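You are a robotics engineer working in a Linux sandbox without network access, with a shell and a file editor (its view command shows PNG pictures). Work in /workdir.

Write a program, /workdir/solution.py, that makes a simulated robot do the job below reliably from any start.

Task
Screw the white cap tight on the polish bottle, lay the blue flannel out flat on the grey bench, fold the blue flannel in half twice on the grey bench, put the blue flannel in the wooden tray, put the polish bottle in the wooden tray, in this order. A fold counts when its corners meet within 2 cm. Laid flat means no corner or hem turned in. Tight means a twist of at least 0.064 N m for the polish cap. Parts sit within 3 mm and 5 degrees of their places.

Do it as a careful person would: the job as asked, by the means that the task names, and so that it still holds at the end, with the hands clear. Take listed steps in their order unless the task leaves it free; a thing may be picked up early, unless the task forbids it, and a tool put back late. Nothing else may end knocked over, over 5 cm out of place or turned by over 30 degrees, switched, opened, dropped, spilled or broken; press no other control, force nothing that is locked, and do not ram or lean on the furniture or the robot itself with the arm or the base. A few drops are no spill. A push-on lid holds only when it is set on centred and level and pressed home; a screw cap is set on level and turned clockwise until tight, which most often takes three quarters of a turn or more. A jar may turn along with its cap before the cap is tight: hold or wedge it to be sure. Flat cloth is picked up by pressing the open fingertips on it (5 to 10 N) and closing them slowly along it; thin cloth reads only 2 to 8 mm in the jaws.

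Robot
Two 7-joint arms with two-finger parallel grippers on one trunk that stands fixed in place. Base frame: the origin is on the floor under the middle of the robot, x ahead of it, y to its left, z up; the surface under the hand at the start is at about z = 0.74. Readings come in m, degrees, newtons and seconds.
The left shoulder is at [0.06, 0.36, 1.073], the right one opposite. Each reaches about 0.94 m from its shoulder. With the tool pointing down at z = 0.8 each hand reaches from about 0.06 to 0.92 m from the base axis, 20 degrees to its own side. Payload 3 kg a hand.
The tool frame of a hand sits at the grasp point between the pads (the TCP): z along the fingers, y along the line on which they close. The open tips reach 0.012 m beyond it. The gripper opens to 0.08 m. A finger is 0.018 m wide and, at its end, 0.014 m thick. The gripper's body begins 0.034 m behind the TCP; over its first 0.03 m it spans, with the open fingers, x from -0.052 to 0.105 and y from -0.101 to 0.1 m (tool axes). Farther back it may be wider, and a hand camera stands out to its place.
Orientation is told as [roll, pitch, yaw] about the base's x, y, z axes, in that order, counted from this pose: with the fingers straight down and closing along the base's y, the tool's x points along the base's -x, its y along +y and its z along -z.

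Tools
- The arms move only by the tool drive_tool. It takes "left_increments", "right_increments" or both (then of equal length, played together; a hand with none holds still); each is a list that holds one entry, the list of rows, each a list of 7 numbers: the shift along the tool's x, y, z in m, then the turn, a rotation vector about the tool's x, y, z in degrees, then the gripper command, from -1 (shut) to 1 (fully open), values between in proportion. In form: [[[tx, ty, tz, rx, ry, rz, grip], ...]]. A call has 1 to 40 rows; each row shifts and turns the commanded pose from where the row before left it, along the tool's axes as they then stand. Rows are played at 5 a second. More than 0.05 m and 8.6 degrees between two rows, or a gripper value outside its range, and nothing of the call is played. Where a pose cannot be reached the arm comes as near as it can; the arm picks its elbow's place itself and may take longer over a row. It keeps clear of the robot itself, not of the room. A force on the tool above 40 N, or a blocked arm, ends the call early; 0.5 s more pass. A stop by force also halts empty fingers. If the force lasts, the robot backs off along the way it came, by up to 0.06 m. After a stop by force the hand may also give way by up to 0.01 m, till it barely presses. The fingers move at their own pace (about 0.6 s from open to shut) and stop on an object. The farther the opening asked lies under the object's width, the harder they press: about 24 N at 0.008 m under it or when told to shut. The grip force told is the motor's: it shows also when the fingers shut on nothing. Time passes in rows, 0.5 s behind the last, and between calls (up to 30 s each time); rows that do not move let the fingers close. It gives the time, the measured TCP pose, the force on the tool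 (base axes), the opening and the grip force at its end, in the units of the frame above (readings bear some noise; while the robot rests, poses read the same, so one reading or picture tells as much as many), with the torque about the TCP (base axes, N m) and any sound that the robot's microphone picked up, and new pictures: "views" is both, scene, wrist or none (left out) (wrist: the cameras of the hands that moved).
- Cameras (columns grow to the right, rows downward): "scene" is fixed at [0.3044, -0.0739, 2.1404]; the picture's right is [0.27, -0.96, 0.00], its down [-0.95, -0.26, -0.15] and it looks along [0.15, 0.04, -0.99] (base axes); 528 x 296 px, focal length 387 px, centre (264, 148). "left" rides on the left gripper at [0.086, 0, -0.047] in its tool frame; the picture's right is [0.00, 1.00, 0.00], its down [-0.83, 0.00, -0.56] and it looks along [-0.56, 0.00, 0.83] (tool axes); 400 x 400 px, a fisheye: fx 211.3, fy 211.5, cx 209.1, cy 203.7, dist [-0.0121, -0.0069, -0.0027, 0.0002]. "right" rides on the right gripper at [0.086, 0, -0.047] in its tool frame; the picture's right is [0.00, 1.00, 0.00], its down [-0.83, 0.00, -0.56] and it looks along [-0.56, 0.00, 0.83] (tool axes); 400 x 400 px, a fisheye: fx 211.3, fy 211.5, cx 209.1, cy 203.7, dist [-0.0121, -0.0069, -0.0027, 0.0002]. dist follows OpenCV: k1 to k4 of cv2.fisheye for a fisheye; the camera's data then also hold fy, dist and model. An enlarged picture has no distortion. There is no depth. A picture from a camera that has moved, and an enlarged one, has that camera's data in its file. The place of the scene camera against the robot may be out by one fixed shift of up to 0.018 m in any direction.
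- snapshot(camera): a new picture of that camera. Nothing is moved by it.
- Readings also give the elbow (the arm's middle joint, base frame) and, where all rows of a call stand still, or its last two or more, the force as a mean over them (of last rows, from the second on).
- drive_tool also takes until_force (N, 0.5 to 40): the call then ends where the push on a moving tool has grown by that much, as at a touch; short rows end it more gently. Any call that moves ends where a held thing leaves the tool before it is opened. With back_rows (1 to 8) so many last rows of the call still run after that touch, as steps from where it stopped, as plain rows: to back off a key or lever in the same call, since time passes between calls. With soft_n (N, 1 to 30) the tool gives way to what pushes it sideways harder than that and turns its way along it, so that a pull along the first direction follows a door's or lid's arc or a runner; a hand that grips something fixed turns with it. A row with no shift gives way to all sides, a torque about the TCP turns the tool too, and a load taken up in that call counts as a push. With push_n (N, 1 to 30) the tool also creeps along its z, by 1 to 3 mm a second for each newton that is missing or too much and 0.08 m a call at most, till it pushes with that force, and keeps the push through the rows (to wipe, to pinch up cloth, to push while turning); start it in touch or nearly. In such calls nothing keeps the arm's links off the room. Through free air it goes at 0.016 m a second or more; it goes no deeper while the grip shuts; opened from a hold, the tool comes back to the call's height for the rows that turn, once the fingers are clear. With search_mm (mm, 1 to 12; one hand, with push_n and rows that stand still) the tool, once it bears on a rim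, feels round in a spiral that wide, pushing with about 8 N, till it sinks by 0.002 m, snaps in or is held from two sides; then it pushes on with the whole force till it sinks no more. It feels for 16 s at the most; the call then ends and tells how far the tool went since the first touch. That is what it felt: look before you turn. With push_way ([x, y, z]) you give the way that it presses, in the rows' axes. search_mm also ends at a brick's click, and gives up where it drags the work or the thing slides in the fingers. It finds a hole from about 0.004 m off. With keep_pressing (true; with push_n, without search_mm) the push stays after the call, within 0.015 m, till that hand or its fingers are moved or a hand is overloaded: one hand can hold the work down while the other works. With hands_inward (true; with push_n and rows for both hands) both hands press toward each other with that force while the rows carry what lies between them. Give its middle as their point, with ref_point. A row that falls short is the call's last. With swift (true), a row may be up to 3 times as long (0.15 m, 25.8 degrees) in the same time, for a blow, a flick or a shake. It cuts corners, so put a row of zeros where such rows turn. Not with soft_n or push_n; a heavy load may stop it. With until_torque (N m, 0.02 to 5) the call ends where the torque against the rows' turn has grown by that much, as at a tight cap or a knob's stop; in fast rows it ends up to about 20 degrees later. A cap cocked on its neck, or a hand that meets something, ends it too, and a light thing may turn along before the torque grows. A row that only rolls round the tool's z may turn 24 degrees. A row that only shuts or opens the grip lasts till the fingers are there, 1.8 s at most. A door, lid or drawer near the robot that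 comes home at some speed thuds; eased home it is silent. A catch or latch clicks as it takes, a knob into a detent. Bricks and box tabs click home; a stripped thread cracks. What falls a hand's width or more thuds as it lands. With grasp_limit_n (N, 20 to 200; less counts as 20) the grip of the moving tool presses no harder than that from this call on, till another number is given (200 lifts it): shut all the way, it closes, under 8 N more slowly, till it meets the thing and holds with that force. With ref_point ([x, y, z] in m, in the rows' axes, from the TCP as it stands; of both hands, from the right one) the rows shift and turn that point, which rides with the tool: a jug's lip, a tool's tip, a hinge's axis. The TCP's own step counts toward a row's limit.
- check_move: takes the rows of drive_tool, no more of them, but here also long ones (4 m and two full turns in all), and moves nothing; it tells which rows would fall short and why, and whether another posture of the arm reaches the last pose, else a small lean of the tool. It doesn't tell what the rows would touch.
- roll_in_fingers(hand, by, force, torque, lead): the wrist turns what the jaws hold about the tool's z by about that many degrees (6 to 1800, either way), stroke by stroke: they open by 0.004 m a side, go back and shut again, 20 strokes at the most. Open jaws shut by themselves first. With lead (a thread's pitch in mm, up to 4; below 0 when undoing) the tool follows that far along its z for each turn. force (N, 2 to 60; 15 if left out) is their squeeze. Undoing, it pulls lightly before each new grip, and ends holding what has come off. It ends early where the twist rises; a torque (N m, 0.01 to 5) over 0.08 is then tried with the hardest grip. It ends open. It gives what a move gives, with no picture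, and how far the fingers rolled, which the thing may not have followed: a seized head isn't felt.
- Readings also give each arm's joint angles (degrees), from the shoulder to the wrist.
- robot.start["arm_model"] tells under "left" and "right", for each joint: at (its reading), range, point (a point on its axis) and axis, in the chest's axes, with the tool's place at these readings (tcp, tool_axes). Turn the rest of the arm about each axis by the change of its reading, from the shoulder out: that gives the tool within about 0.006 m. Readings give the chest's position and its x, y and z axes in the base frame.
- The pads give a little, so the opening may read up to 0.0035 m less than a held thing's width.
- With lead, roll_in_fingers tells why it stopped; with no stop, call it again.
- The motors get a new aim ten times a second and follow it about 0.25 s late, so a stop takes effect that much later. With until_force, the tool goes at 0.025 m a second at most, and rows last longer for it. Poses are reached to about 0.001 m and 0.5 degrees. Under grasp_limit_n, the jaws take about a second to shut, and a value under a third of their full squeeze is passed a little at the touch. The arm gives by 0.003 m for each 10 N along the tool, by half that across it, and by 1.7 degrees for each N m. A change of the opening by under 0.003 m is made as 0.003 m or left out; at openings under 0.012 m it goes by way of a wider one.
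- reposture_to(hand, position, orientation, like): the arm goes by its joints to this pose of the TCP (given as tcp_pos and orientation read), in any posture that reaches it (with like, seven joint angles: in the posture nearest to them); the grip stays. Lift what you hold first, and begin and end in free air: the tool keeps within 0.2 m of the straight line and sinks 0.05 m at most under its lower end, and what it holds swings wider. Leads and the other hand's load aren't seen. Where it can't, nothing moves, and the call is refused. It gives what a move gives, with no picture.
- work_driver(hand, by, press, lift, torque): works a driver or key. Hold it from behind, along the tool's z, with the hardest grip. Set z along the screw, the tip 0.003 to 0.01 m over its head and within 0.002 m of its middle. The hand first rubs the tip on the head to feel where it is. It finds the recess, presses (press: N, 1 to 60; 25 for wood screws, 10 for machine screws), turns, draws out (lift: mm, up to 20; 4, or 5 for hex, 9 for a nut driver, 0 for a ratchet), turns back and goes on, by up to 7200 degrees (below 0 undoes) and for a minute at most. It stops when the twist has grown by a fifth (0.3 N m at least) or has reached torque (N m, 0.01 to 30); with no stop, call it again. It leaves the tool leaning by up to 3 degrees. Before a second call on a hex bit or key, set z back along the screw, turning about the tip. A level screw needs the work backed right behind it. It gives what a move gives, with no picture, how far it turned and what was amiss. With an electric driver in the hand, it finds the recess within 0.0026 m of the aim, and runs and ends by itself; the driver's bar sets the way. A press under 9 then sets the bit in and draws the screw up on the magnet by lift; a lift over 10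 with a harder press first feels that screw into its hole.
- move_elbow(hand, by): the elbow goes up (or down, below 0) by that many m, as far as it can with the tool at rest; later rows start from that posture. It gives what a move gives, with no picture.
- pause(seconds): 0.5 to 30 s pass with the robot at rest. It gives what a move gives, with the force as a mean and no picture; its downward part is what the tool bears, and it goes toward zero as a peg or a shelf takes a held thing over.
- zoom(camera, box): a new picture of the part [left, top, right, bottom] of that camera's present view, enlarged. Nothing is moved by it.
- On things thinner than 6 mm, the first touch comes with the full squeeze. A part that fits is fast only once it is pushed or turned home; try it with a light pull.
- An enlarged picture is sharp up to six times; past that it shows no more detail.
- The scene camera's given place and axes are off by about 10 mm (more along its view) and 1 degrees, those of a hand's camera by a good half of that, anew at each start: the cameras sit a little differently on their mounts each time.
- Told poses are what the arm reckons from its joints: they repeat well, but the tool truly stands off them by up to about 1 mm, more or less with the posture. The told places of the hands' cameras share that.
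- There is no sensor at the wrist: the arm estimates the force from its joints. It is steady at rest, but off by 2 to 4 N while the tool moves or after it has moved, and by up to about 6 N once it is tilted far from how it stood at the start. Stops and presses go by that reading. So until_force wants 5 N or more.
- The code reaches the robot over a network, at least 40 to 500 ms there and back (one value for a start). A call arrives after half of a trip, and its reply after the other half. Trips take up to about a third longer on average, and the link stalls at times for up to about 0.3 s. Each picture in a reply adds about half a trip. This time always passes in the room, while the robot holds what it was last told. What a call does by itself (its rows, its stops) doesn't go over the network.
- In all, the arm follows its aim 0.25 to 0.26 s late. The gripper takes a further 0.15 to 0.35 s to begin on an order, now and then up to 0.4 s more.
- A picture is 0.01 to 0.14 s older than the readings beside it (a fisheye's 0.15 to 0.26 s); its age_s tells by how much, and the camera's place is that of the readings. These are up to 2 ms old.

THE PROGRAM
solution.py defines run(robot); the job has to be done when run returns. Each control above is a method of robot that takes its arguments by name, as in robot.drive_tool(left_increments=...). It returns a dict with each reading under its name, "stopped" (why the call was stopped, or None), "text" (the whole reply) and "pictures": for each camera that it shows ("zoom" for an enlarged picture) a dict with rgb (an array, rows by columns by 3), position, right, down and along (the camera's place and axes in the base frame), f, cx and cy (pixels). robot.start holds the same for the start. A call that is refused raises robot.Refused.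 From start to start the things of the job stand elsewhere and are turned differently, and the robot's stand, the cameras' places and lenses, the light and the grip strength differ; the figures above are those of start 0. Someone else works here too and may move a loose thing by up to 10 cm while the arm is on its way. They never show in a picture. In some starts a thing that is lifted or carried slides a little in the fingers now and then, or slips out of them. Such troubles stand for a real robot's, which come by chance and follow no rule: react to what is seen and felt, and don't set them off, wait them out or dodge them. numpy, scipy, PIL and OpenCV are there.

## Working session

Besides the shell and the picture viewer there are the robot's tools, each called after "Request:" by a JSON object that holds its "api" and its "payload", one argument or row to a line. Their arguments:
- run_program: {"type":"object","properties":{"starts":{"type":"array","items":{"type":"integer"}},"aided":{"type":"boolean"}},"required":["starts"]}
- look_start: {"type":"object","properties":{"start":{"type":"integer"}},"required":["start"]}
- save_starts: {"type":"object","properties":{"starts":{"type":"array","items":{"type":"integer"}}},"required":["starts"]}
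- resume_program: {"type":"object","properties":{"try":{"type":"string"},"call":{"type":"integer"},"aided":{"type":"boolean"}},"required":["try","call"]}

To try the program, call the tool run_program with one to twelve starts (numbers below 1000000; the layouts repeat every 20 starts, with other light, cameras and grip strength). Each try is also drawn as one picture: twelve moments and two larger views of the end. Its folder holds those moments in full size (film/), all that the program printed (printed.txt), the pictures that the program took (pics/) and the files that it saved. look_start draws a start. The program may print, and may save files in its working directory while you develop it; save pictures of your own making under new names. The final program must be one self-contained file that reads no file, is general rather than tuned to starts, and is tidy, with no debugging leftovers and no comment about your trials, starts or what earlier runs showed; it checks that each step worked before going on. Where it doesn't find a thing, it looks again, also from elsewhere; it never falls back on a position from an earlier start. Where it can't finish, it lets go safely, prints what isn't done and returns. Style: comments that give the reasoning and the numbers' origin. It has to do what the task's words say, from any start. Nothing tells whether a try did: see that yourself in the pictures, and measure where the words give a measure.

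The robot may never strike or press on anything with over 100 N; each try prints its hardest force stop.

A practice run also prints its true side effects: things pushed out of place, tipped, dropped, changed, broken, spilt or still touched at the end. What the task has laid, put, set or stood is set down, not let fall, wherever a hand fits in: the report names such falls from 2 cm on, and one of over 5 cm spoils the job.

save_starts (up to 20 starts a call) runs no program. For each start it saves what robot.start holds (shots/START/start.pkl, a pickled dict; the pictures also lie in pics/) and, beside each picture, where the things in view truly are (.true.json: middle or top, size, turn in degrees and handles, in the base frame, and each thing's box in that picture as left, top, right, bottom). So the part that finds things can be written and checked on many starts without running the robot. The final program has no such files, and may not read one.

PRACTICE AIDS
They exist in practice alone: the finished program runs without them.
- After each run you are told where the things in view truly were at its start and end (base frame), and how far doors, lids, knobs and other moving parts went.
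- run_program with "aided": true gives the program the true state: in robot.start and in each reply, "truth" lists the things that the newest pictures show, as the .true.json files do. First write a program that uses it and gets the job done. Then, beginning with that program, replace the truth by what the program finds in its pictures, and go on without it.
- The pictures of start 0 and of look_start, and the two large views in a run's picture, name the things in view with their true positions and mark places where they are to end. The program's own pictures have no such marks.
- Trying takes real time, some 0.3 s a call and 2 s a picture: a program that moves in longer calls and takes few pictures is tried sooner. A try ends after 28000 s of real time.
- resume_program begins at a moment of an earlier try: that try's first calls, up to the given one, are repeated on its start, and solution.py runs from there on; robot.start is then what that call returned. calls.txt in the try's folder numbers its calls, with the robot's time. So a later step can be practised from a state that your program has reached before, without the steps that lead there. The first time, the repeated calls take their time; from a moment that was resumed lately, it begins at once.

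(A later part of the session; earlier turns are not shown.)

Request:
{"api": "run_program", "payload": {
  "starts": [14,34,54,74,94,114,134,154,174,194,214,234],
  "aided": true
}}

```text
start 14: the program ran to its end; ended at 193 s after 80 calls; force stops 0; side effects: none; picture: runs/029_start14/film.png
truly, at the start (base frame, m): polish bottle middle [0.339, -0.012, 0.792], turned -171.0 degrees; polish cap middle [0.35, 0.172, 0.748], turned 135.0 degrees; blue flannel middle [0.538, -0.293, 0.763], its own corners [[0.432, -0.298, 0.742], [0.521, -0.297, 0.741], [0.703, -0.276, 0.741], [0.468, -0.177, 0.741]], 30% lying open; grey bench top [0.695, 0.168, 0.74], turned -90.0 degrees; care tray top [0.559, 0.051, 0.745], turned -82.0 degrees; wooden tray middle [0.559, 0.051, 0.752], turned -82.0 degrees; black power plug middle [0.463, 0.238, 0.745], turned -170.0 degrees; white power plug middle [0.413, 0.231, 0.745], turned -168.0 degrees; orange patch plug middle [0.363, 0.272, 0.746], turned -160.0 degrees; white power lead middle [0.413, 0.34, 0.742]; black power lead middle [0.463, 0.39, 0.742]; orange patch lead middle [0.363, 0.375, 0.743]; blue patch plug middle [0.313, 0.355, 0.746], turned -162.0 degrees
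truly, at the end (base frame, m): polish bottle middle [0.339, -0.012, 0.792], turned -171.0 degrees; polish cap middle [0.35, 0.172, 0.748], turned 135.0 degrees; blue flannel middle [0.527, 0.05, 0.753], its own corners [[0.476, -0.039, 0.746], [0.472, -0.038, 0.748], [0.467, -0.051, 0.769], [0.495, -0.031, 0.746]], 25% lying open; grey bench top [0.695, 0.168, 0.74], turned -90.0 degrees; care tray top [0.559, 0.051, 0.745], turned -82.0 degrees; orange patch plug middle [0.363, 0.272, 0.746], turned -160.0 degrees; white power lead middle [0.413, 0.34, 0.742]; orange patch lead middle [0.363, 0.375, 0.743]; blue patch plug middle [0.313, 0.355, 0.746], turned -162.0 degrees; white power plug middle [0.413, 0.231, 0.745], turned -168.0 degrees; black power lead middle [0.463, 0.39, 0.742]; black power plug middle [0.463, 0.238, 0.745], turned -170.0 degrees; orange patch plug middle [0.363, 0.478, 0.746], turned -160.0 degrees; blue patch lead middle [0.313, 0.535, 0.743]; wooden tray middle [0.559, 0.051, 0.752], turned -82.0 degrees; pedalboard middle [0.606, 0.535, 0.78], turned -90.0 degrees

start 34: the program ran to its end; ended at 211 s after 80 calls; force stops 0; side effects: none; picture: runs/029_start34/film.png
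truly, at the start (base frame, m): polish bottle middle [0.339, -0.012, 0.792], turned -171.0 degrees; polish cap middle [0.35, 0.171, 0.748], turned 135.0 degrees; blue flannel middle [0.538, -0.293, 0.763], its own corners [[0.432, -0.298, 0.742], [0.521, -0.297, 0.741], [0.703, -0.276, 0.741], [0.468, -0.177, 0.741]], 30% lying open; grey bench top [0.695, 0.168, 0.74], turned -90.0 degrees; care tray top [0.559, 0.051, 0.745], turned -82.0 degrees; wooden tray middle [0.559, 0.051, 0.752], turned -82.0 degrees; black power plug middle [0.463, 0.238, 0.745], turned -170.0 degrees; white power plug middle [0.413, 0.231, 0.745], turned -168.0 degrees; black power lead middle [0.463, 0.39, 0.742]; white power lead middle [0.413, 0.34, 0.742]; wiring chart middle [0.834, 0.535, 0.948], turned -90.0 degrees; orange patch plug middle [0.363, 0.272, 0.746], turned -160.0 degrees; pedalboard middle [0.606, 0.535, 0.78], turned -90.0 degrees; orange patch lead middle [0.363, 0.375, 0.743]; white power plug middle [0.413, 0.449, 0.745], turned -167.0 degrees
truly, at the end (base frame, m): polish bottle middle [0.339, -0.012, 0.792], turned -171.0 degrees; polish cap middle [0.35, 0.171, 0.748], turned 135.0 degrees; blue flannel middle [0.522, 0.05, 0.758], its own corners [[0.459, -0.019, 0.746], [0.455, -0.045, 0.746], [0.464, -0.032, 0.759], [0.511, -0.021, 0.749]], 22% lying open; grey bench top [0.695, 0.168, 0.74], turned -90.0 degrees; care tray top [0.559, 0.051, 0.745], turned -82.0 degrees; orange patch plug middle [0.363, 0.272, 0.746], turned -160.0 degrees; white power lead middle [0.413, 0.34, 0.742]; orange patch lead middle [0.363, 0.375, 0.743]; blue patch plug middle [0.313, 0.355, 0.746], turned -162.0 degrees; white power plug middle [0.413, 0.231, 0.745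], turned -168.0 degrees; black power lead middle [0.463, 0.39, 0.742]; black power plug middle [0.463, 0.238, 0.745], turned -170.0 degrees; orange patch plug middle [0.363, 0.478, 0.746], turned -160.0 degrees; blue patch lead middle [0.313, 0.535, 0.743]; wooden tray middle [0.559, 0.051, 0.752], turned -82.0 degrees; pedalboard middle [0.606, 0.535, 0.78], turned -90.0 degrees

start 54: the program ran to its end; ended at 176 s after 71 calls; force stops 0; side effects: none; picture: runs/029_start54/film.png
truly, at the start (base frame, m): polish bottle middle [0.339, -0.012, 0.792], turned -171.0 degrees; polish cap middle [0.35, 0.172, 0.748], turned 135.0 degrees; blue flannel middle [0.538, -0.293, 0.763], its own corners [[0.432, -0.298, 0.742], [0.521, -0.297, 0.741], [0.703, -0.276, 0.741], [0.468, -0.177, 0.741]], 30% lying open; grey bench top [0.695, 0.168, 0.74], turned -90.0 degrees; care tray top [0.559, 0.051, 0.745], turned -82.0 degrees; wooden tray middle [0.559, 0.051, 0.752], turned -82.0 degrees; black power plug middle [0.463, 0.238, 0.745], turned -170.0 degrees; white power plug middle [0.413, 0.231, 0.745], turned -168.0 degrees; white power lead middle [0.413, 0.34, 0.742]; black power lead middle [0.463, 0.39, 0.742]; orange patch plug middle [0.363, 0.272, 0.746], turned -160.0 degrees
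truly, at the end (base frame, m): polish bottle middle [0.339, -0.012, 0.792], turned -171.0 degrees; polish cap middle [0.35, 0.172, 0.748], turned 135.0 degrees; blue flannel middle [0.443, -0.216, 0.747], its own corners [[0.355, -0.311, 0.741], [0.346, -0.307, 0.754], [0.56, -0.22, 0.741], [0.377, -0.287, 0.743]], 28% lying open; grey bench top [0.695, 0.168, 0.74], turned -90.0 degrees; care tray top [0.559, 0.051, 0.745], turned -82.0 degrees; orange patch plug middle [0.363, 0.272, 0.746], turned -160.0 degrees; white power lead middle [0.413, 0.34, 0.742]; orange patch lead middle [0.363, 0.375, 0.743]; blue patch plug middle [0.313, 0.355, 0.746], turned -162.0 degrees; black power lead middle [0.463, 0.39, 0.742]; blue patch lead middle [0.313, 0.535, 0.743]; pedalboard middle [0.606, 0.535, 0.78], turned -90.0 degrees; wooden tray middle [0.559, 0.051, 0.752], turned -82.0 degrees; black power lead middle [0.413, 0.68, 0.742]; orange patch lead middle [0.363, 0.695, 0.743]

start 74: the program ran to its end; ended at 175 s after 65 calls; force stops 0; side effects: care flannel is still touched; picture: runs/029_start74/film.png
truly, at the start (base frame, m): polish bottle middle [0.339, -0.012, 0.792], turned -171.0 degrees; polish cap middle [0.35, 0.172, 0.748], turned 135.0 degrees; blue flannel middle [0.538, -0.293, 0.763], its own corners [[0.432, -0.298, 0.742], [0.521, -0.297, 0.741], [0.703, -0.276, 0.741], [0.468, -0.177, 0.741]], 30% lying open; grey bench top [0.695, 0.168, 0.74], turned -90.0 degrees; care tray top [0.559, 0.051, 0.745], turned -82.0 degrees; black power plug middle [0.463, 0.238, 0.745], turned -170.0 degrees; white power plug middle [0.413, 0.231, 0.745], turned -168.0 degrees; white power lead middle [0.413, 0.34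, 0.742]; orange patch plug middle [0.363, 0.272, 0.746], turned -160.0 degrees; black power lead middle [0.463, 0.39, 0.742]; wooden tray middle [0.559, 0.051, 0.752], turned -82.0 degrees; orange patch lead middle [0.363, 0.375, 0.743]; blue patch plug middle [0.313, 0.355, 0.746], turned -162.0 degrees; white power plug middle [0.413, 0.449, 0.745], turned -167.0 degrees; orange patch plug middle [0.363, 0.478, 0.746], turned -160.0 degrees; pedalboard middle [0.606, 0.535, 0.78], turned -90.0 degrees
truly, at the end (base frame, m): polish bottle middle [0.339, -0.012, 0.792], turned -171.0 degrees; polish cap middle [0.35, 0.172, 0.748], turned 135.0 degrees; blue flannel middle [0.515, -0.223, 0.746], its own corners [[0.354, -0.309, 0.746], [0.64, -0.305, 0.756], [0.638, -0.309, 0.755], [0.358, -0.303, 0.741]], 48% lying open; grey bench top [0.695, 0.168, 0.74], turned -90.0 degrees; care tray top [0.559, 0.051, 0.745], turned -82.0 degrees; wooden tray middle [0.559, 0.051, 0.752], turned -82.0 degrees; string stock case middle [1.025, -0.325, 0.8], turned -96.0 degrees; yellow wire reel middle [1.045, -0.065, 0.765], turned -90.0 degrees; red wire reel middle [1.015, 0.035, 0.765], turned -90.0 degrees

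start 94: the program ran to its end; ended at 163 s after 70 calls; force stops 0; side effects: none; picture: runs/029_start94/film.png
truly, at the start (base frame, m): polish bottle middle [0.339, -0.012, 0.792], turned -171.0 degrees; polish cap middle [0.35, 0.172, 0.748], turned 135.0 degrees; blue flannel middle [0.538, -0.293, 0.763], its own corners [[0.432, -0.298, 0.742], [0.521, -0.297, 0.741], [0.703, -0.276, 0.741], [0.468, -0.177, 0.741]], 30% lying open; grey bench top [0.695, 0.168, 0.74], turned -90.0 degrees; care tray top [0.559, 0.051, 0.745], turned -82.0 degrees; wooden tray middle [0.559, 0.051, 0.752], turned -82.0 degrees; black power plug middle [0.463, 0.238, 0.745], turned -170.0 degrees; white power plug middle [0.413, 0.231, 0.745], turned -168.0 degrees; orange patch plug middle [0.363, 0.272, 0.746], turned -160.0 degrees; white power lead middle [0.413, 0.34, 0.742]; black power lead middle [0.463, 0.39, 0.742]; orange patch lead middle [0.363, 0.375, 0.743]; blue patch plug middle [0.313, 0.355, 0.746], turned -162.0 degrees
truly, at the end (base frame, m): polish bottle middle [0.339, -0.012, 0.792], turned -171.0 degrees; polish cap middle [0.35, 0.172, 0.748], turned 135.0 degrees; blue flannel middle [0.427, -0.216, 0.746], its own corners [[0.356, -0.312, 0.743], [0.336, -0.296, 0.745], [0.371, -0.297, 0.756], [0.361, -0.304, 0.741]], 27% lying open; grey bench top [0.695, 0.168, 0.74], turned -90.0 degrees; care tray top [0.559, 0.051, 0.745], turned -82.0 degrees; orange patch plug middle [0.363, 0.272, 0.746], turned -160.0 degrees; white power lead middle [0.413, 0.34, 0.742]; orange patch lead middle [0.363, 0.375, 0.743]; blue patch plug middle [0.313, 0.355, 0.746], turned -162.0 degrees; black power lead middle [0.463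, 0.39, 0.742]; orange patch plug middle [0.363, 0.592, 0.746], turned -160.0 degrees; pedalboard middle [0.606, 0.535, 0.78], turned -90.0 degrees; wooden tray middle [0.559, 0.051, 0.752], turned -82.0 degrees; black power lead middle [0.413, 0.68, 0.742]; orange patch lead middle [0.363, 0.695, 0.743]

start 114: the program ran to its end; ended at 174 s after 70 calls; force stops 0; side effects: none; picture: runs/029_start114/film.png
truly, at the start (base frame, m): polish bottle middle [0.339, -0.012, 0.792], turned -171.0 degrees; polish cap middle [0.35, 0.172, 0.748], turned 135.0 degrees; blue flannel middle [0.538, -0.293, 0.763], its own corners [[0.432, -0.298, 0.742], [0.521, -0.297, 0.741], [0.703, -0.276, 0.741], [0.468, -0.177, 0.741]], 30% lying open; grey bench top [0.695, 0.168, 0.74], turned -90.0 degrees; care tray top [0.559, 0.051, 0.745], turned -82.0 degrees; wooden tray middle [0.559, 0.051, 0.752], turned -82.0 degrees; black power plug middle [0.463, 0.238, 0.745], turned -170.0 degrees; white power plug middle [0.413, 0.231, 0.745], turned -168.0 degrees; white power lead middle [0.413, 0.34, 0.742]; orange patch plug middle [0.363, 0.272, 0.746], turned -160.0 degrees; black power lead middle [0.463, 0.39, 0.742]; orange patch lead middle [0.363, 0.375, 0.743]
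truly, at the end (base frame, m): polish bottle middle [0.339, -0.012, 0.792], turned -171.0 degrees; polish cap middle [0.35, 0.172, 0.748], turned 135.0 degrees; blue flannel middle [0.44, -0.227, 0.747], its own corners [[0.337, -0.301, 0.742], [0.341, -0.291, 0.761], [0.368, -0.299, 0.761], [0.346, -0.3, 0.741]], 27% lying open; grey bench top [0.695, 0.168, 0.74], turned -90.0 degrees; care tray top [0.559, 0.051, 0.745], turned -82.0 degrees; orange patch plug middle [0.363, 0.272, 0.746], turned -160.0 degrees; white power plug middle [0.413, 0.231, 0.745], turned -168.0 degrees; black power plug middle [0.463, 0.238, 0.745], turned -170.0 degrees; blue patch lead middle [0.313, 0.535, 0.743]; orange patch plug middle [0.363, 0.592, 0.746], turned -160.0 degrees; pedalboard middle [0.606, 0.535, 0.78], turned -90.0 degrees; wooden tray middle [0.559, 0.051, 0.752], turned -82.0 degrees; black power lead middle [0.413, 0.68, 0.742]; orange patch lead middle [0.363, 0.695, 0.743]

start 134: the program ran to its end; ended at 167 s after 69 calls; force stops 0; side effects: none; picture: runs/029_start134/film.png
truly, at the start (base frame, m): polish bottle middle [0.339, -0.012, 0.792], turned -171.0 degrees; polish cap middle [0.35, 0.171, 0.748], turned 135.0 degrees; blue flannel middle [0.538, -0.293, 0.763], its own corners [[0.432, -0.298, 0.742], [0.521, -0.297, 0.741], [0.703, -0.276, 0.741], [0.468, -0.177, 0.741]], 30% lying open; grey bench top [0.695, 0.168, 0.74], turned -90.0 degrees; care tray top [0.559, 0.051, 0.745], turned -82.0 degrees; black power plug middle [0.463, 0.238, 0.745], turned -170.0 degrees; wiring chart middle [0.834, 0.535, 0.948], turned -90.0 degrees; wooden tray middle [0.559, 0.051, 0.752], turned -82.0 degrees;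 white power plug middle [0.413, 0.231, 0.745], turned -168.0 degrees; black power lead middle [0.463, 0.39, 0.742]; white power lead middle [0.413, 0.34, 0.742]; pedalboard middle [0.606, 0.535, 0.78], turned -90.0 degrees; orange patch plug middle [0.363, 0.272, 0.746], turned -160.0 degrees
truly, at the end (base frame, m): polish bottle middle [0.307, -0.01, 0.792], turned -169.0 degrees; polish cap middle [0.35, 0.171, 0.748], turned 135.0 degrees; blue flannel middle [0.435, -0.218, 0.747], its own corners [[0.349, -0.301, 0.742], [0.34, -0.302, 0.742], [0.354, -0.295, 0.753], [0.359, -0.297, 0.741]], 26% lying open; grey bench top [0.695, 0.168, 0.74], turned -90.0 degrees; care tray top [0.559, 0.051, 0.745], turned -82.0 degrees; wooden tray middle [0.559, 0.051, 0.752], turned -82.0 degrees; orange patch plug middle [0.363, 0.272, 0.746], turned -160.0 degrees

start 154: the program ran to its end; ended at 178 s after 69 calls; force stops 0; side effects: none; picture: runs/029_start154/film.png
truly, at the start (base frame, m): polish bottle middle [0.339, -0.012, 0.792], turned -171.0 degrees; polish cap middle [0.35, 0.172, 0.748], turned 135.0 degrees; blue flannel middle [0.538, -0.293, 0.763], its own corners [[0.432, -0.298, 0.742], [0.521, -0.297, 0.741], [0.703, -0.276, 0.741], [0.468, -0.177, 0.741]], 30% lying open; grey bench top [0.695, 0.168, 0.74], turned -90.0 degrees; care tray top [0.559, 0.051, 0.745], turned -82.0 degrees; wooden tray middle [0.559, 0.051, 0.752], turned -82.0 degrees; black power plug middle [0.463, 0.238, 0.745], turned -170.0 degrees; white power plug middle [0.413, 0.231, 0.745], turned -168.0 degrees; orange patch plug middle [0.363, 0.272, 0.746], turned -160.0 degrees; white power lead middle [0.413, 0.34, 0.742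]; black power lead middle [0.463, 0.39, 0.742]; orange patch lead middle [0.363, 0.375, 0.743]
truly, at the end (base frame, m): polish bottle middle [0.295, -0.01, 0.792], turned -165.0 degrees; polish cap middle [0.35, 0.172, 0.748], turned 135.0 degrees; blue flannel middle [0.43, -0.222, 0.745], its own corners [[0.351, -0.307, 0.741], [0.353, -0.318, 0.741], [0.35, -0.314, 0.754], [0.374, -0.285, 0.742]], 27% lying open; grey bench top [0.695, 0.168, 0.74], turned -90.0 degrees; care tray top [0.559, 0.051, 0.745], turned -82.0 degrees; wooden tray middle [0.559, 0.051, 0.752], turned -82.0 degrees

start 174: the program ran to its end; ended at 160 s after 69 calls; force stops 0; side effects: none; picture: runs/029_start174/film.png
truly, at the start (base frame, m): polish bottle middle [0.339, -0.012, 0.792], turned -171.0 degrees; polish cap middle [0.35, 0.172, 0.748], turned 135.0 degrees; blue flannel middle [0.538, -0.293, 0.763], its own corners [[0.432, -0.298, 0.742], [0.521, -0.297, 0.741], [0.703, -0.276, 0.741], [0.468, -0.177, 0.741]], 30% lying open; grey bench top [0.695, 0.168, 0.74], turned -90.0 degrees; care tray top [0.559, 0.051, 0.745], turned -82.0 degrees; black power plug middle [0.463, 0.238, 0.745], turned -170.0 degrees; wooden tray middle [0.559, 0.051, 0.752], turned -82.0 degrees; white power plug middle [0.413, 0.231, 0.745], turned -168.0 degrees; orange patch plug middle [0.363, 0.272, 0.746], turned -160.0 degrees; white power lead middle [0.413, 0.34, 0.742]; black power lead middle [0.463, 0.39, 0.742]; orange patch lead middle [0.363, 0.375, 0.743]; blue patch plug middle [0.313, 0.355, 0.746], turned -162.0 degrees; white power plug middle [0.413, 0.449, 0.745], turned -167.0 degrees
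truly, at the end (base frame, m): polish bottle middle [0.311, -0.013, 0.792], turned -162.0 degrees; polish cap middle [0.35, 0.172, 0.748], turned 135.0 degrees; blue flannel middle [0.431, -0.216, 0.745], its own corners [[0.349, -0.306, 0.741], [0.351, -0.307, 0.744], [0.362, -0.302, 0.745], [0.389, -0.271, 0.742]], 26% lying open; grey bench top [0.695, 0.168, 0.74], turned -90.0 degrees; care tray top [0.559, 0.051, 0.745], turned -82.0 degrees; wooden tray middle [0.559, 0.051, 0.752], turned -82.0 degrees; orange patch plug middle [0.363, 0.272, 0.746], turned -160.0 degrees

start 194: the program ran to its end; ended at 167 s after 71 calls; force stops 0; side effects: none; picture: runs/029_start194/film.png
truly, at the start (base frame, m): polish bottle middle [0.339, -0.012, 0.792], turned -171.0 degrees; polish cap middle [0.35, 0.172, 0.748], turned 135.0 degrees; blue flannel middle [0.538, -0.293, 0.763], its own corners [[0.432, -0.298, 0.742], [0.521, -0.297, 0.741], [0.703, -0.276, 0.741], [0.468, -0.177, 0.741]], 30% lying open; grey bench top [0.695, 0.168, 0.74], turned -90.0 degrees; care tray top [0.559, 0.051, 0.745], turned -82.0 degrees; black power plug middle [0.463, 0.238, 0.745], turned -170.0 degrees; wooden tray middle [0.559, 0.051, 0.752], turned -82.0 degrees; white power plug middle [0.413, 0.231, 0.745], turned -168.0 degrees; orange patch plug middle [0.363, 0.272, 0.746], turned -160.0 degrees; white power lead middle [0.413, 0.34, 0.742]; black power lead middle [0.463, 0.39, 0.742]; orange patch lead middle [0.363, 0.375, 0.743]; blue patch plug middle [0.313, 0.355, 0.746], turned -162.0 degrees; white power plug middle [0.413, 0.449, 0.745], turned -167.0 degrees
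truly, at the end (base frame, m): polish bottle middle [0.284, -0.011, 0.792], turned -162.0 degrees; polish cap middle [0.35, 0.172, 0.748], turned 135.0 degrees; blue flannel middle [0.442, -0.227, 0.747], its own corners [[0.35, -0.315, 0.742], [0.345, -0.295, 0.755], [0.367, -0.294, 0.747], [0.354, -0.304, 0.741]], 26% lying open; grey bench top [0.695, 0.168, 0.74], turned -90.0 degrees; care tray top [0.559, 0.051, 0.745], turned -82.0 degrees; orange patch plug middle [0.363, 0.272, 0.746], turned -160.0 degrees; orange patch lead middle [0.363, 0.375, 0.743]; blue patch plug middle [0.313, 0.355, 0.746], turned -162.0 degrees; black power lead middle [0.463, 0.39, 0.742]; pedalboard middle [0.606, 0.535, 0.78], turned -90.0 degrees; wooden tray middle [0.559, 0.051, 0.752], turned -82.0 degrees

start 214: the program ran to its end; ended at 191 s after 80 calls; force stops 0; side effects: none; picture: runs/029_start214/film.png
truly, at the start (base frame, m): polish bottle middle [0.339, -0.012, 0.792], turned -171.0 degrees; polish cap middle [0.35, 0.171, 0.748], turned 135.0 degrees; blue flannel middle [0.538, -0.293, 0.763], its own corners [[0.432, -0.298, 0.742], [0.521, -0.297, 0.741], [0.703, -0.276, 0.741], [0.468, -0.177, 0.741]], 30% lying open; grey bench top [0.695, 0.168, 0.74], turned -90.0 degrees; care tray top [0.559, 0.051, 0.745], turned -82.0 degrees; black power plug middle [0.463, 0.238, 0.745], turned -170.0 degrees; white power plug middle [0.413, 0.231, 0.745], turned -168.0 degrees; white power lead middle [0.413, 0.34, 0.742]; orange patch plug middle [0.363, 0.272, 0.746], turned -160.0 degrees; wooden tray middle [0.559, 0.051, 0.752], turned -82.0 degrees; black power lead middle [0.463, 0.39, 0.742]; orange patch lead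 middle [0.363, 0.375, 0.743]; white power plug middle [0.413, 0.449, 0.745], turned -167.0 degrees; blue patch plug middle [0.313, 0.355, 0.746], turned -162.0 degrees; pedalboard middle [0.606, 0.535, 0.78], turned -90.0 degrees; orange patch plug middle [0.363, 0.478, 0.746], turned -160.0 degrees
truly, at the end (base frame, m): polish bottle middle [0.339, -0.012, 0.792], turned -171.0 degrees; polish cap middle [0.35, 0.171, 0.748], turned 135.0 degrees; blue flannel middle [0.521, 0.04, 0.756], its own corners [[0.495, -0.051, 0.746], [0.47, -0.055, 0.747], [0.482, -0.077, 0.766], [0.482, -0.021, 0.746]], 24% lying open; grey bench top [0.695, 0.168, 0.74], turned -90.0 degrees; care tray top [0.559, 0.051, 0.745], turned -82.0 degrees; orange patch plug middle [0.363, 0.272, 0.746], turned -160.0 degrees; white power lead middle [0.413, 0.34, 0.742]; orange patch lead middle [0.363, 0.375, 0.743]; blue patch plug middle [0.313, 0.355, 0.746], turned -162.0 degrees; white power plug middle [0.413, 0.231, 0.745], turned -168.0 degrees; black power lead middle [0.463, 0.39, 0.742]; black power plug middle [0.463, 0.238, 0.745], turned -170.0 degrees; blue patch lead middle [0.313, 0.535, 0.743]; orange patch plug middle [0.363, 0.592, 0.746], turned -160.0 degrees; wooden tray middle [0.559, 0.051, 0.752], turned -82.0 degrees; pedalboard middle [0.606, 0.535, 0.78], turned -90.0 degrees

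start 234: the program ran to its end; ended at 189 s after 80 calls; force stops 0; side effects: none; picture: runs/029_start234/film.png
truly, at the start (base frame, m): polish bottle middle [0.339, -0.012, 0.792], turned -171.0 degrees; polish cap middle [0.35, 0.171, 0.748], turned 135.0 degrees; blue flannel middle [0.538, -0.293, 0.763], its own corners [[0.432, -0.298, 0.742], [0.521, -0.297, 0.741], [0.703, -0.276, 0.741], [0.468, -0.177, 0.741]], 30% lying open; grey bench top [0.695, 0.168, 0.74], turned -90.0 degrees; care tray top [0.559, 0.051, 0.745], turned -82.0 degrees; wooden tray middle [0.559, 0.051, 0.752], turned -82.0 degrees; black power plug middle [0.463, 0.238, 0.745], turned -170.0 degrees; white power plug middle [0.413, 0.231, 0.745], turned -168.0 degrees; white power lead middle [0.413, 0.34, 0.742]; black power lead middle [0.463, 0.39, 0.742]; orange patch plug middle [0.363, 0.272, 0.746], turned -160.0 degrees
truly, at the end (base frame, m): polish bottle middle [0.333, -0.011, 0.792], turned -172.0 degrees; polish cap middle [0.35, 0.171, 0.748], turned 135.0 degrees; blue flannel middle [0.53, 0.039, 0.759], its own corners [[0.514, -0.049, 0.749], [0.463, -0.047, 0.768], [0.481, -0.058, 0.762], [0.512, -0.007, 0.747]], 20% lying open; grey bench top [0.695, 0.168, 0.74], turned -90.0 degrees; care tray top [0.559, 0.051, 0.745], turned -82.0 degrees; orange patch plug middle [0.363, 0.272, 0.746], turned -160.0 degrees; white power lead middle [0.413, 0.34, 0.742]; orange patch lead middle [0.363, 0.375, 0.743]; blue patch plug middle [0.313, 0.355, 0.746], turned -162.0 degrees; white power plug middle [0.413, 0.231, 0.745], turned -168.0 degrees; black power lead middle [0.463, 0.39, 0.742]; black power plug middle [0.463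, 0.238, 0.745], turned -170.0 degrees; orange patch plug middle [0.363, 0.478, 0.746], turned -160.0 degrees; blue patch lead middle [0.313, 0.535, 0.743]; wooden tray middle [0.559, 0.051, 0.752], turned -82.0 degrees; pedalboard middle [0.606, 0.535, 0.78], turned -90.0 degrees
```

```bash
cd /workdir; python3 dev/st.py '029*' 'flat|fold|scoop|open|wiped|tray' 'variant|# scoop'
```

```text
== 029_start14
 flat    0.99 top9 z1,1,5,2 sides 313 391 305 392 w33.7
 fold1   0.52 top15 z2,5,3,1 0-3 (-9,-2) 1-2 (-11,-3) w29.5
  # variant 0.045 0.764 0
 scoop   0.49 top58 z2,58,27,1 0-3 (-9,-2) 1-2 (1,-1) w3.4
 scoop   0.45 top57 z2,43,16,1 0-3 (-9,-1) 1-2 (0,-14) w3.2
 open    0.26 top28 z2,4,23,1 (-9,-3) (-17,0) (-2,2) at (358,-301) MAX 24 w60.1 w59.8
 fold2   0.26 top23 z2,4,23,1 (-9,-3) (-17,0) (-2,2) at (358,-301) MAX 24 w59.8
  # scoop 0.035 7
 scoop   0.23 top58 z2,4,22,1 (-9,-2) (-16,1) (3,3) at (362,-300) MAX 26 w3.8
 tray    0.25 top36 z6,8,29,6 (-19,-8) (-23,-7) (-28,-20) at (495,-31) MAX 41 w59.9
== 029_start34
 flat    0.99 top8 z2,1,6,1 sides 312 391 295 373 w33.8
 fold1   0.51 top19 z19,2,1,10 0-3 (-18,-24) 1-2 (-11,-7) w30.5
  # variant 0.045 0.764 0
 scoop   0.48 top56 z19,56,29,10 0-3 (-18,-25) 1-2 (-1,-5) w2.9
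 scoop   0.46 top56 z10,43,20,5 0-3 (-23,-23) 1-2 (-2,-16) w3.8
 open    0.26 top35 z9,9,9,2 (-25,-22) (-30,-20) (-1,-12) at (374,-279) MAX 36 w60.5 w60.5
 fold2   0.26 top33 z5,5,13,2 (-25,-22) (-31,-21) (-12,-16) at (374,-279) MAX 37 w60.5
  # scoop 0.045 6
 scoop   0.24 top55 z6,5,11,2 (-23,-24) (-29,-22) (-12,-13) at (367,-281) MAX 36 w7.7
 tray    0.22 top47 z6,6,19,9 (-52,2) (-56,-24) (-47,-11) at (511,-21) MAX 61 w59.5
== 029_start54
 flat    0.98 top16 z1,1,7,1 sides 313 394 272 344 w33.8
 fold1   0.51 top21 z21,3,1,15 0-3 (-19,-27) 1-2 (-8,-6) w29.8
  # variant 0.036 0.764 0
 scoop   0.5 top43 z15,38,1,11 0-3 (-19,-27) 1-2 (-36,-3) w2.5
 scoop   0.47 top48 z18,25,1,12 0-3 (-19,-27) 1-2 (-42,-16) w2.5
 open    0.27 top35 z1,13,1,3 (-22,-24) (-32,-19) (183,67) at (377,-287) MAX 231 w60.3 w60.3
 fold2   0.28 top35 z1,14,1,3 (-22,-24) (-31,-20) (183,67) at (377,-287) MAX 231 w60.3
== 029_start74
 flat    0.99 top9 z2,1,7,1 sides 313 390 307 390 w34.2
 fold1   0.51 top13 z4,6,4,1 0-3 (-9,-2) 1-2 (-11,-6) w29.6
  # variant 0.036 0.764 0
 scoop   0.49 top47 z5,26,28,1 0-3 (-4,-6) 1-2 (2,4) w3.2
  FAILED stopped in row 2 (left hand): the held thing left the tool; the commanded pose is now the measured one
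== 029_start94
 flat    0.99 top14 z1,1,7,5 sides 312 393 309 386 w33.5
 fold1   0.52 top17 z9,3,1,1 0-3 (-9,-7) 1-2 (-10,-7) w30.5
  # variant 0.045 0.772 0
 scoop   0.48 top49 z10,47,23,1 0-3 (-6,-9) 1-2 (-1,2) w3.8
 scoop   0.45 top51 z10,38,16,1 0-3 (-5,-9) 1-2 (-1,-9) w1.9
 open    0.24 top33 z2,26,12,1 (-5,-8) (0,7) (13,4) at (361,-304) MAX 28 w59.9 w59.7
  70 survey:398 t163+0.7(1) r[0.356, -0.291, 0.859][0, -12, 87] w59.7 F[ (row 1: joint 3, 4 at its end (1 is at the shoulder); short by 0.021 m and 0.0 degrees)
  FAILED a pose was out of reach
== 029_start114
 flat    0.99 top8 z1,1,6,1 sides 313 391 310 389 w33.9
 fold1   0.52 top15 z2,7,6,1 0-3 (-9,-1) 1-2 (-10,-6) w29.8
  # variant 0.045 0.772 0
 scoop   0.48 top60 z2,60,28,1 0-3 (-10,-1) 1-2 (-2,-3) w3.5
 scoop   0.47 top56 z2,45,18,1 0-3 (-10,-1) 1-2 (-3,-16) w0.6
 open    0.27 top38 z2,21,21,1 (-9,-1) (-5,9) (22,1) at (346,-300) MAX 36 w60.2 w59.8
  70 survey:398 t174+0.9(2) r[0.357, -0.291, 0.859][0, -12, 87] w59.8 F[ (row 1: joint 3, 4 at its end (1 is at the shoulder); short by 0.022 m and 0.0 degrees)
  FAILED a pose was out of reach
== 029_start134
 flat    1.0 top6 z1,1,6,1 sides 313 392 308 393 w33.9
 fold1   0.51 top17 z1,1,1,1 0-3 (-12,-3) 1-2 (-10,-8) w30.5
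  # variant 0.045 0.762 1
 scoop   0.47 top60 z2,60,27,1 0-3 (-11,-4) 1-2 (-1,-9) w3.1
 scoop   0.45 top56 z2,45,19,1 0-3 (-10,-3) 1-2 (-2,-21) w1.7
 open    0.26 top41 z3,7,19,1 (-10,-5) (-19,-6) (4,-1) at (359,-296) MAX 26 w60.2 w59.6
 wiped   0.26 top43 z2,2,13,1 (-10,-4) (-19,-5) (-5,2) at (359,-297) MAX 19 w60.2 w59.6
  69 run:752 t167+1.6(2) l[0.331, -0.132, 0.827][0, -12, -93] w60.2 F[0, (row 2: joint 4 at its end (1 is at the shoulder); short by 0.019 m and 0.0 degrees)
  FAILED a pose was out of reach
== 029_start154
 flat    0.99 top11 z1,1,7,1 sides 312 393 296 371 w33.8
 fold1   0.51 top17 z17,6,4,10 0-3 (-16,-24) 1-2 (-9,-5) w29.8
  # variant 0.045 0.762 1
 scoop   0.48 top53 z16,44,28,10 0-3 (-17,-24) 1-2 (0,9) w4.0
 scoop   0.44 top59 z17,36,18,10 0-3 (-17,-22) 1-2 (-1,1) w2.1
 open    0.27 top31 z1,14,18,2 (-23,-22) (-18,-24) (-13,-29) at (374,-285) MAX 35 w59.9 w59.7
 wiped   0.27 top33 z1,1,10,2 (-23,-22) (-21,-35) (-26,-29) at (374,-285) MAX 40 w59.9 w59.7
  69 run:752 t178+1.4(4) l[0.32, -0.131, 0.827][0, -12, -93] w59.9 F[-2, (row 2: joint 4 at its end (1 is at the shoulder); short by 0.021 m and 0.0 degrees)
  FAILED a pose was out of reach
== 029_start174
 flat    0.99 top8 z2,1,7,1 sides 313 392 282 362 w34.3
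 fold1   0.51 top16 z1,3,1,2 0-3 (-41,-34) 1-2 (-11,-7) w29.5
  # variant 0.036 0.762 1
 scoop   0.49 top46 z1,42,28,2 0-3 (-40,-35) 1-2 (-1,-8) w2.5
 scoop   0.46 top51 z1,29,20,2 0-3 (-41,-34) 1-2 (-1,-14) w4.6
 open    0.26 top31 z1,12,7,2 (-40,-35) (-34,-35) (-20,-21) at (389,-271) MAX 53 w60.1 w59.8
 wiped   0.26 top34 z1,4,5,2 (-40,-35) (-38,-35) (-27,-28) at (389,-271) MAX 53 w60.1 w59.8
  69 run:752 t160+1.1(5) l[0.335, -0.128, 0.828][0, -12, -93] w60.1 F[1, (row 2: joint 4 at its end (1 is at the shoulder); short by 0.021 m and 0.0 degrees)
  FAILED a pose was out of reach
== 029_start194
 flat    0.99 top7 z1,1,6,2 sides 314 391 307 393 w33.6
 fold1   0.51 top16 z2,3,1,1 0-3 (-10,-4) 1-2 (-10,-6) w30.4
  # variant 0.036 0.762 1
 scoop   0.48 top47 z1,26,27,1 0-3 (-4,-11) 1-2 (0,-2) w2.4
 scoop   0.46 top54 z1,18,19,1 0-3 (-4,-11) 1-2 (0,-1) w0.0
 open    0.26 top49 z2,18,6,1 (-4,-11) (5,9) (25,9) at (354,-304) MAX 35 w60.0 w60.4
 wiped   0.26 top49 z2,15,7,1 (-4,-11) (-9,9) (13,10) at (354,-304) MAX 27 w60.0 w60.4
  71 survey:398 t167+1.2(2) r[0.321, -0.268, 0.916][0, -10, 86] w60.4 F[ (row 3: joint 5, 6 at its end (1 is at the shoulder); short by 0.038 m and 2.0 degrees)
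  FAILED a pose was out of reach
== 029_start214
 flat    0.99 top7 z2,1,5,4 sides 313 392 308 391 w34.0
 fold1   0.51 top16 z3,3,1,1 0-3 (-10,-8) 1-2 (-9,-5) w29.4
  # variant 0.04 0.78 0
 scoop   0.49 top46 z3,46,31,1 0-3 (-10,-8) 1-2 (0,-1) w2.6
 scoop   0.46 top50 z4,34,21,1 0-3 (-9,-5) 1-2 (-1,-8) w1.7
 open    0.25 top43 z4,22,15,1 (-8,-5) (-17,-3) (-2,5) at (364,-297) MAX 27 w60.1 w60.1
 fold2   0.25 top42 z4,23,15,1 (-8,-5) (-16,-3) (-1,5) at (364,-297) MAX 27 w60.1
  # scoop 0.045 6
 scoop   0.23 top52 z3,4,11,1 (-7,-6) (-20,-3) (-3,8) at (366,-306) MAX 21 w3.0
 tray    0.24 top58 z6,7,26,6 (13,-30) (-12,-34) (0,-56) at (482,-21) MAX 59 w60.1
== 029_start234
 flat    0.99 top8 z1,1,8,1 sides 313 393 281 360 w33.9
 fold1   0.51 top18 z1,2,1,3 0-3 (-45,-40) 1-2 (-11,-5) w30.4
  # variant 0.04 0.78 0
 scoop   0.47 top60 z1,60,28,5 0-3 (-30,-47) 1-2 (1,7) w3.5
 scoop   0.46 top54 z1,47,17,4 0-3 (-31,-48) 1-2 (1,-9) w0.0
 open    0.25 top43 z1,7,16,2 (-32,-47) (-71,-21) (-44,-27) at (394,-273) MAX 74 w60.2 w59.8
 fold2   0.25 top43 z1,7,16,2 (-32,-47) (-71,-21) (-44,-27) at (394,-273) MAX 74 w59.8
  # scoop 0.055 5
 scoop   0.2 top59 z1,9,17,2 (-30,-48) (-68,-23) (-38,-31) at (388,-272) MAX 72 w4.8
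 tray    0.2 top59 z9,28,22,7 (2,-42) (-49,-40) (-31,-51) at (512,-7) MAX 66 w60.5
```

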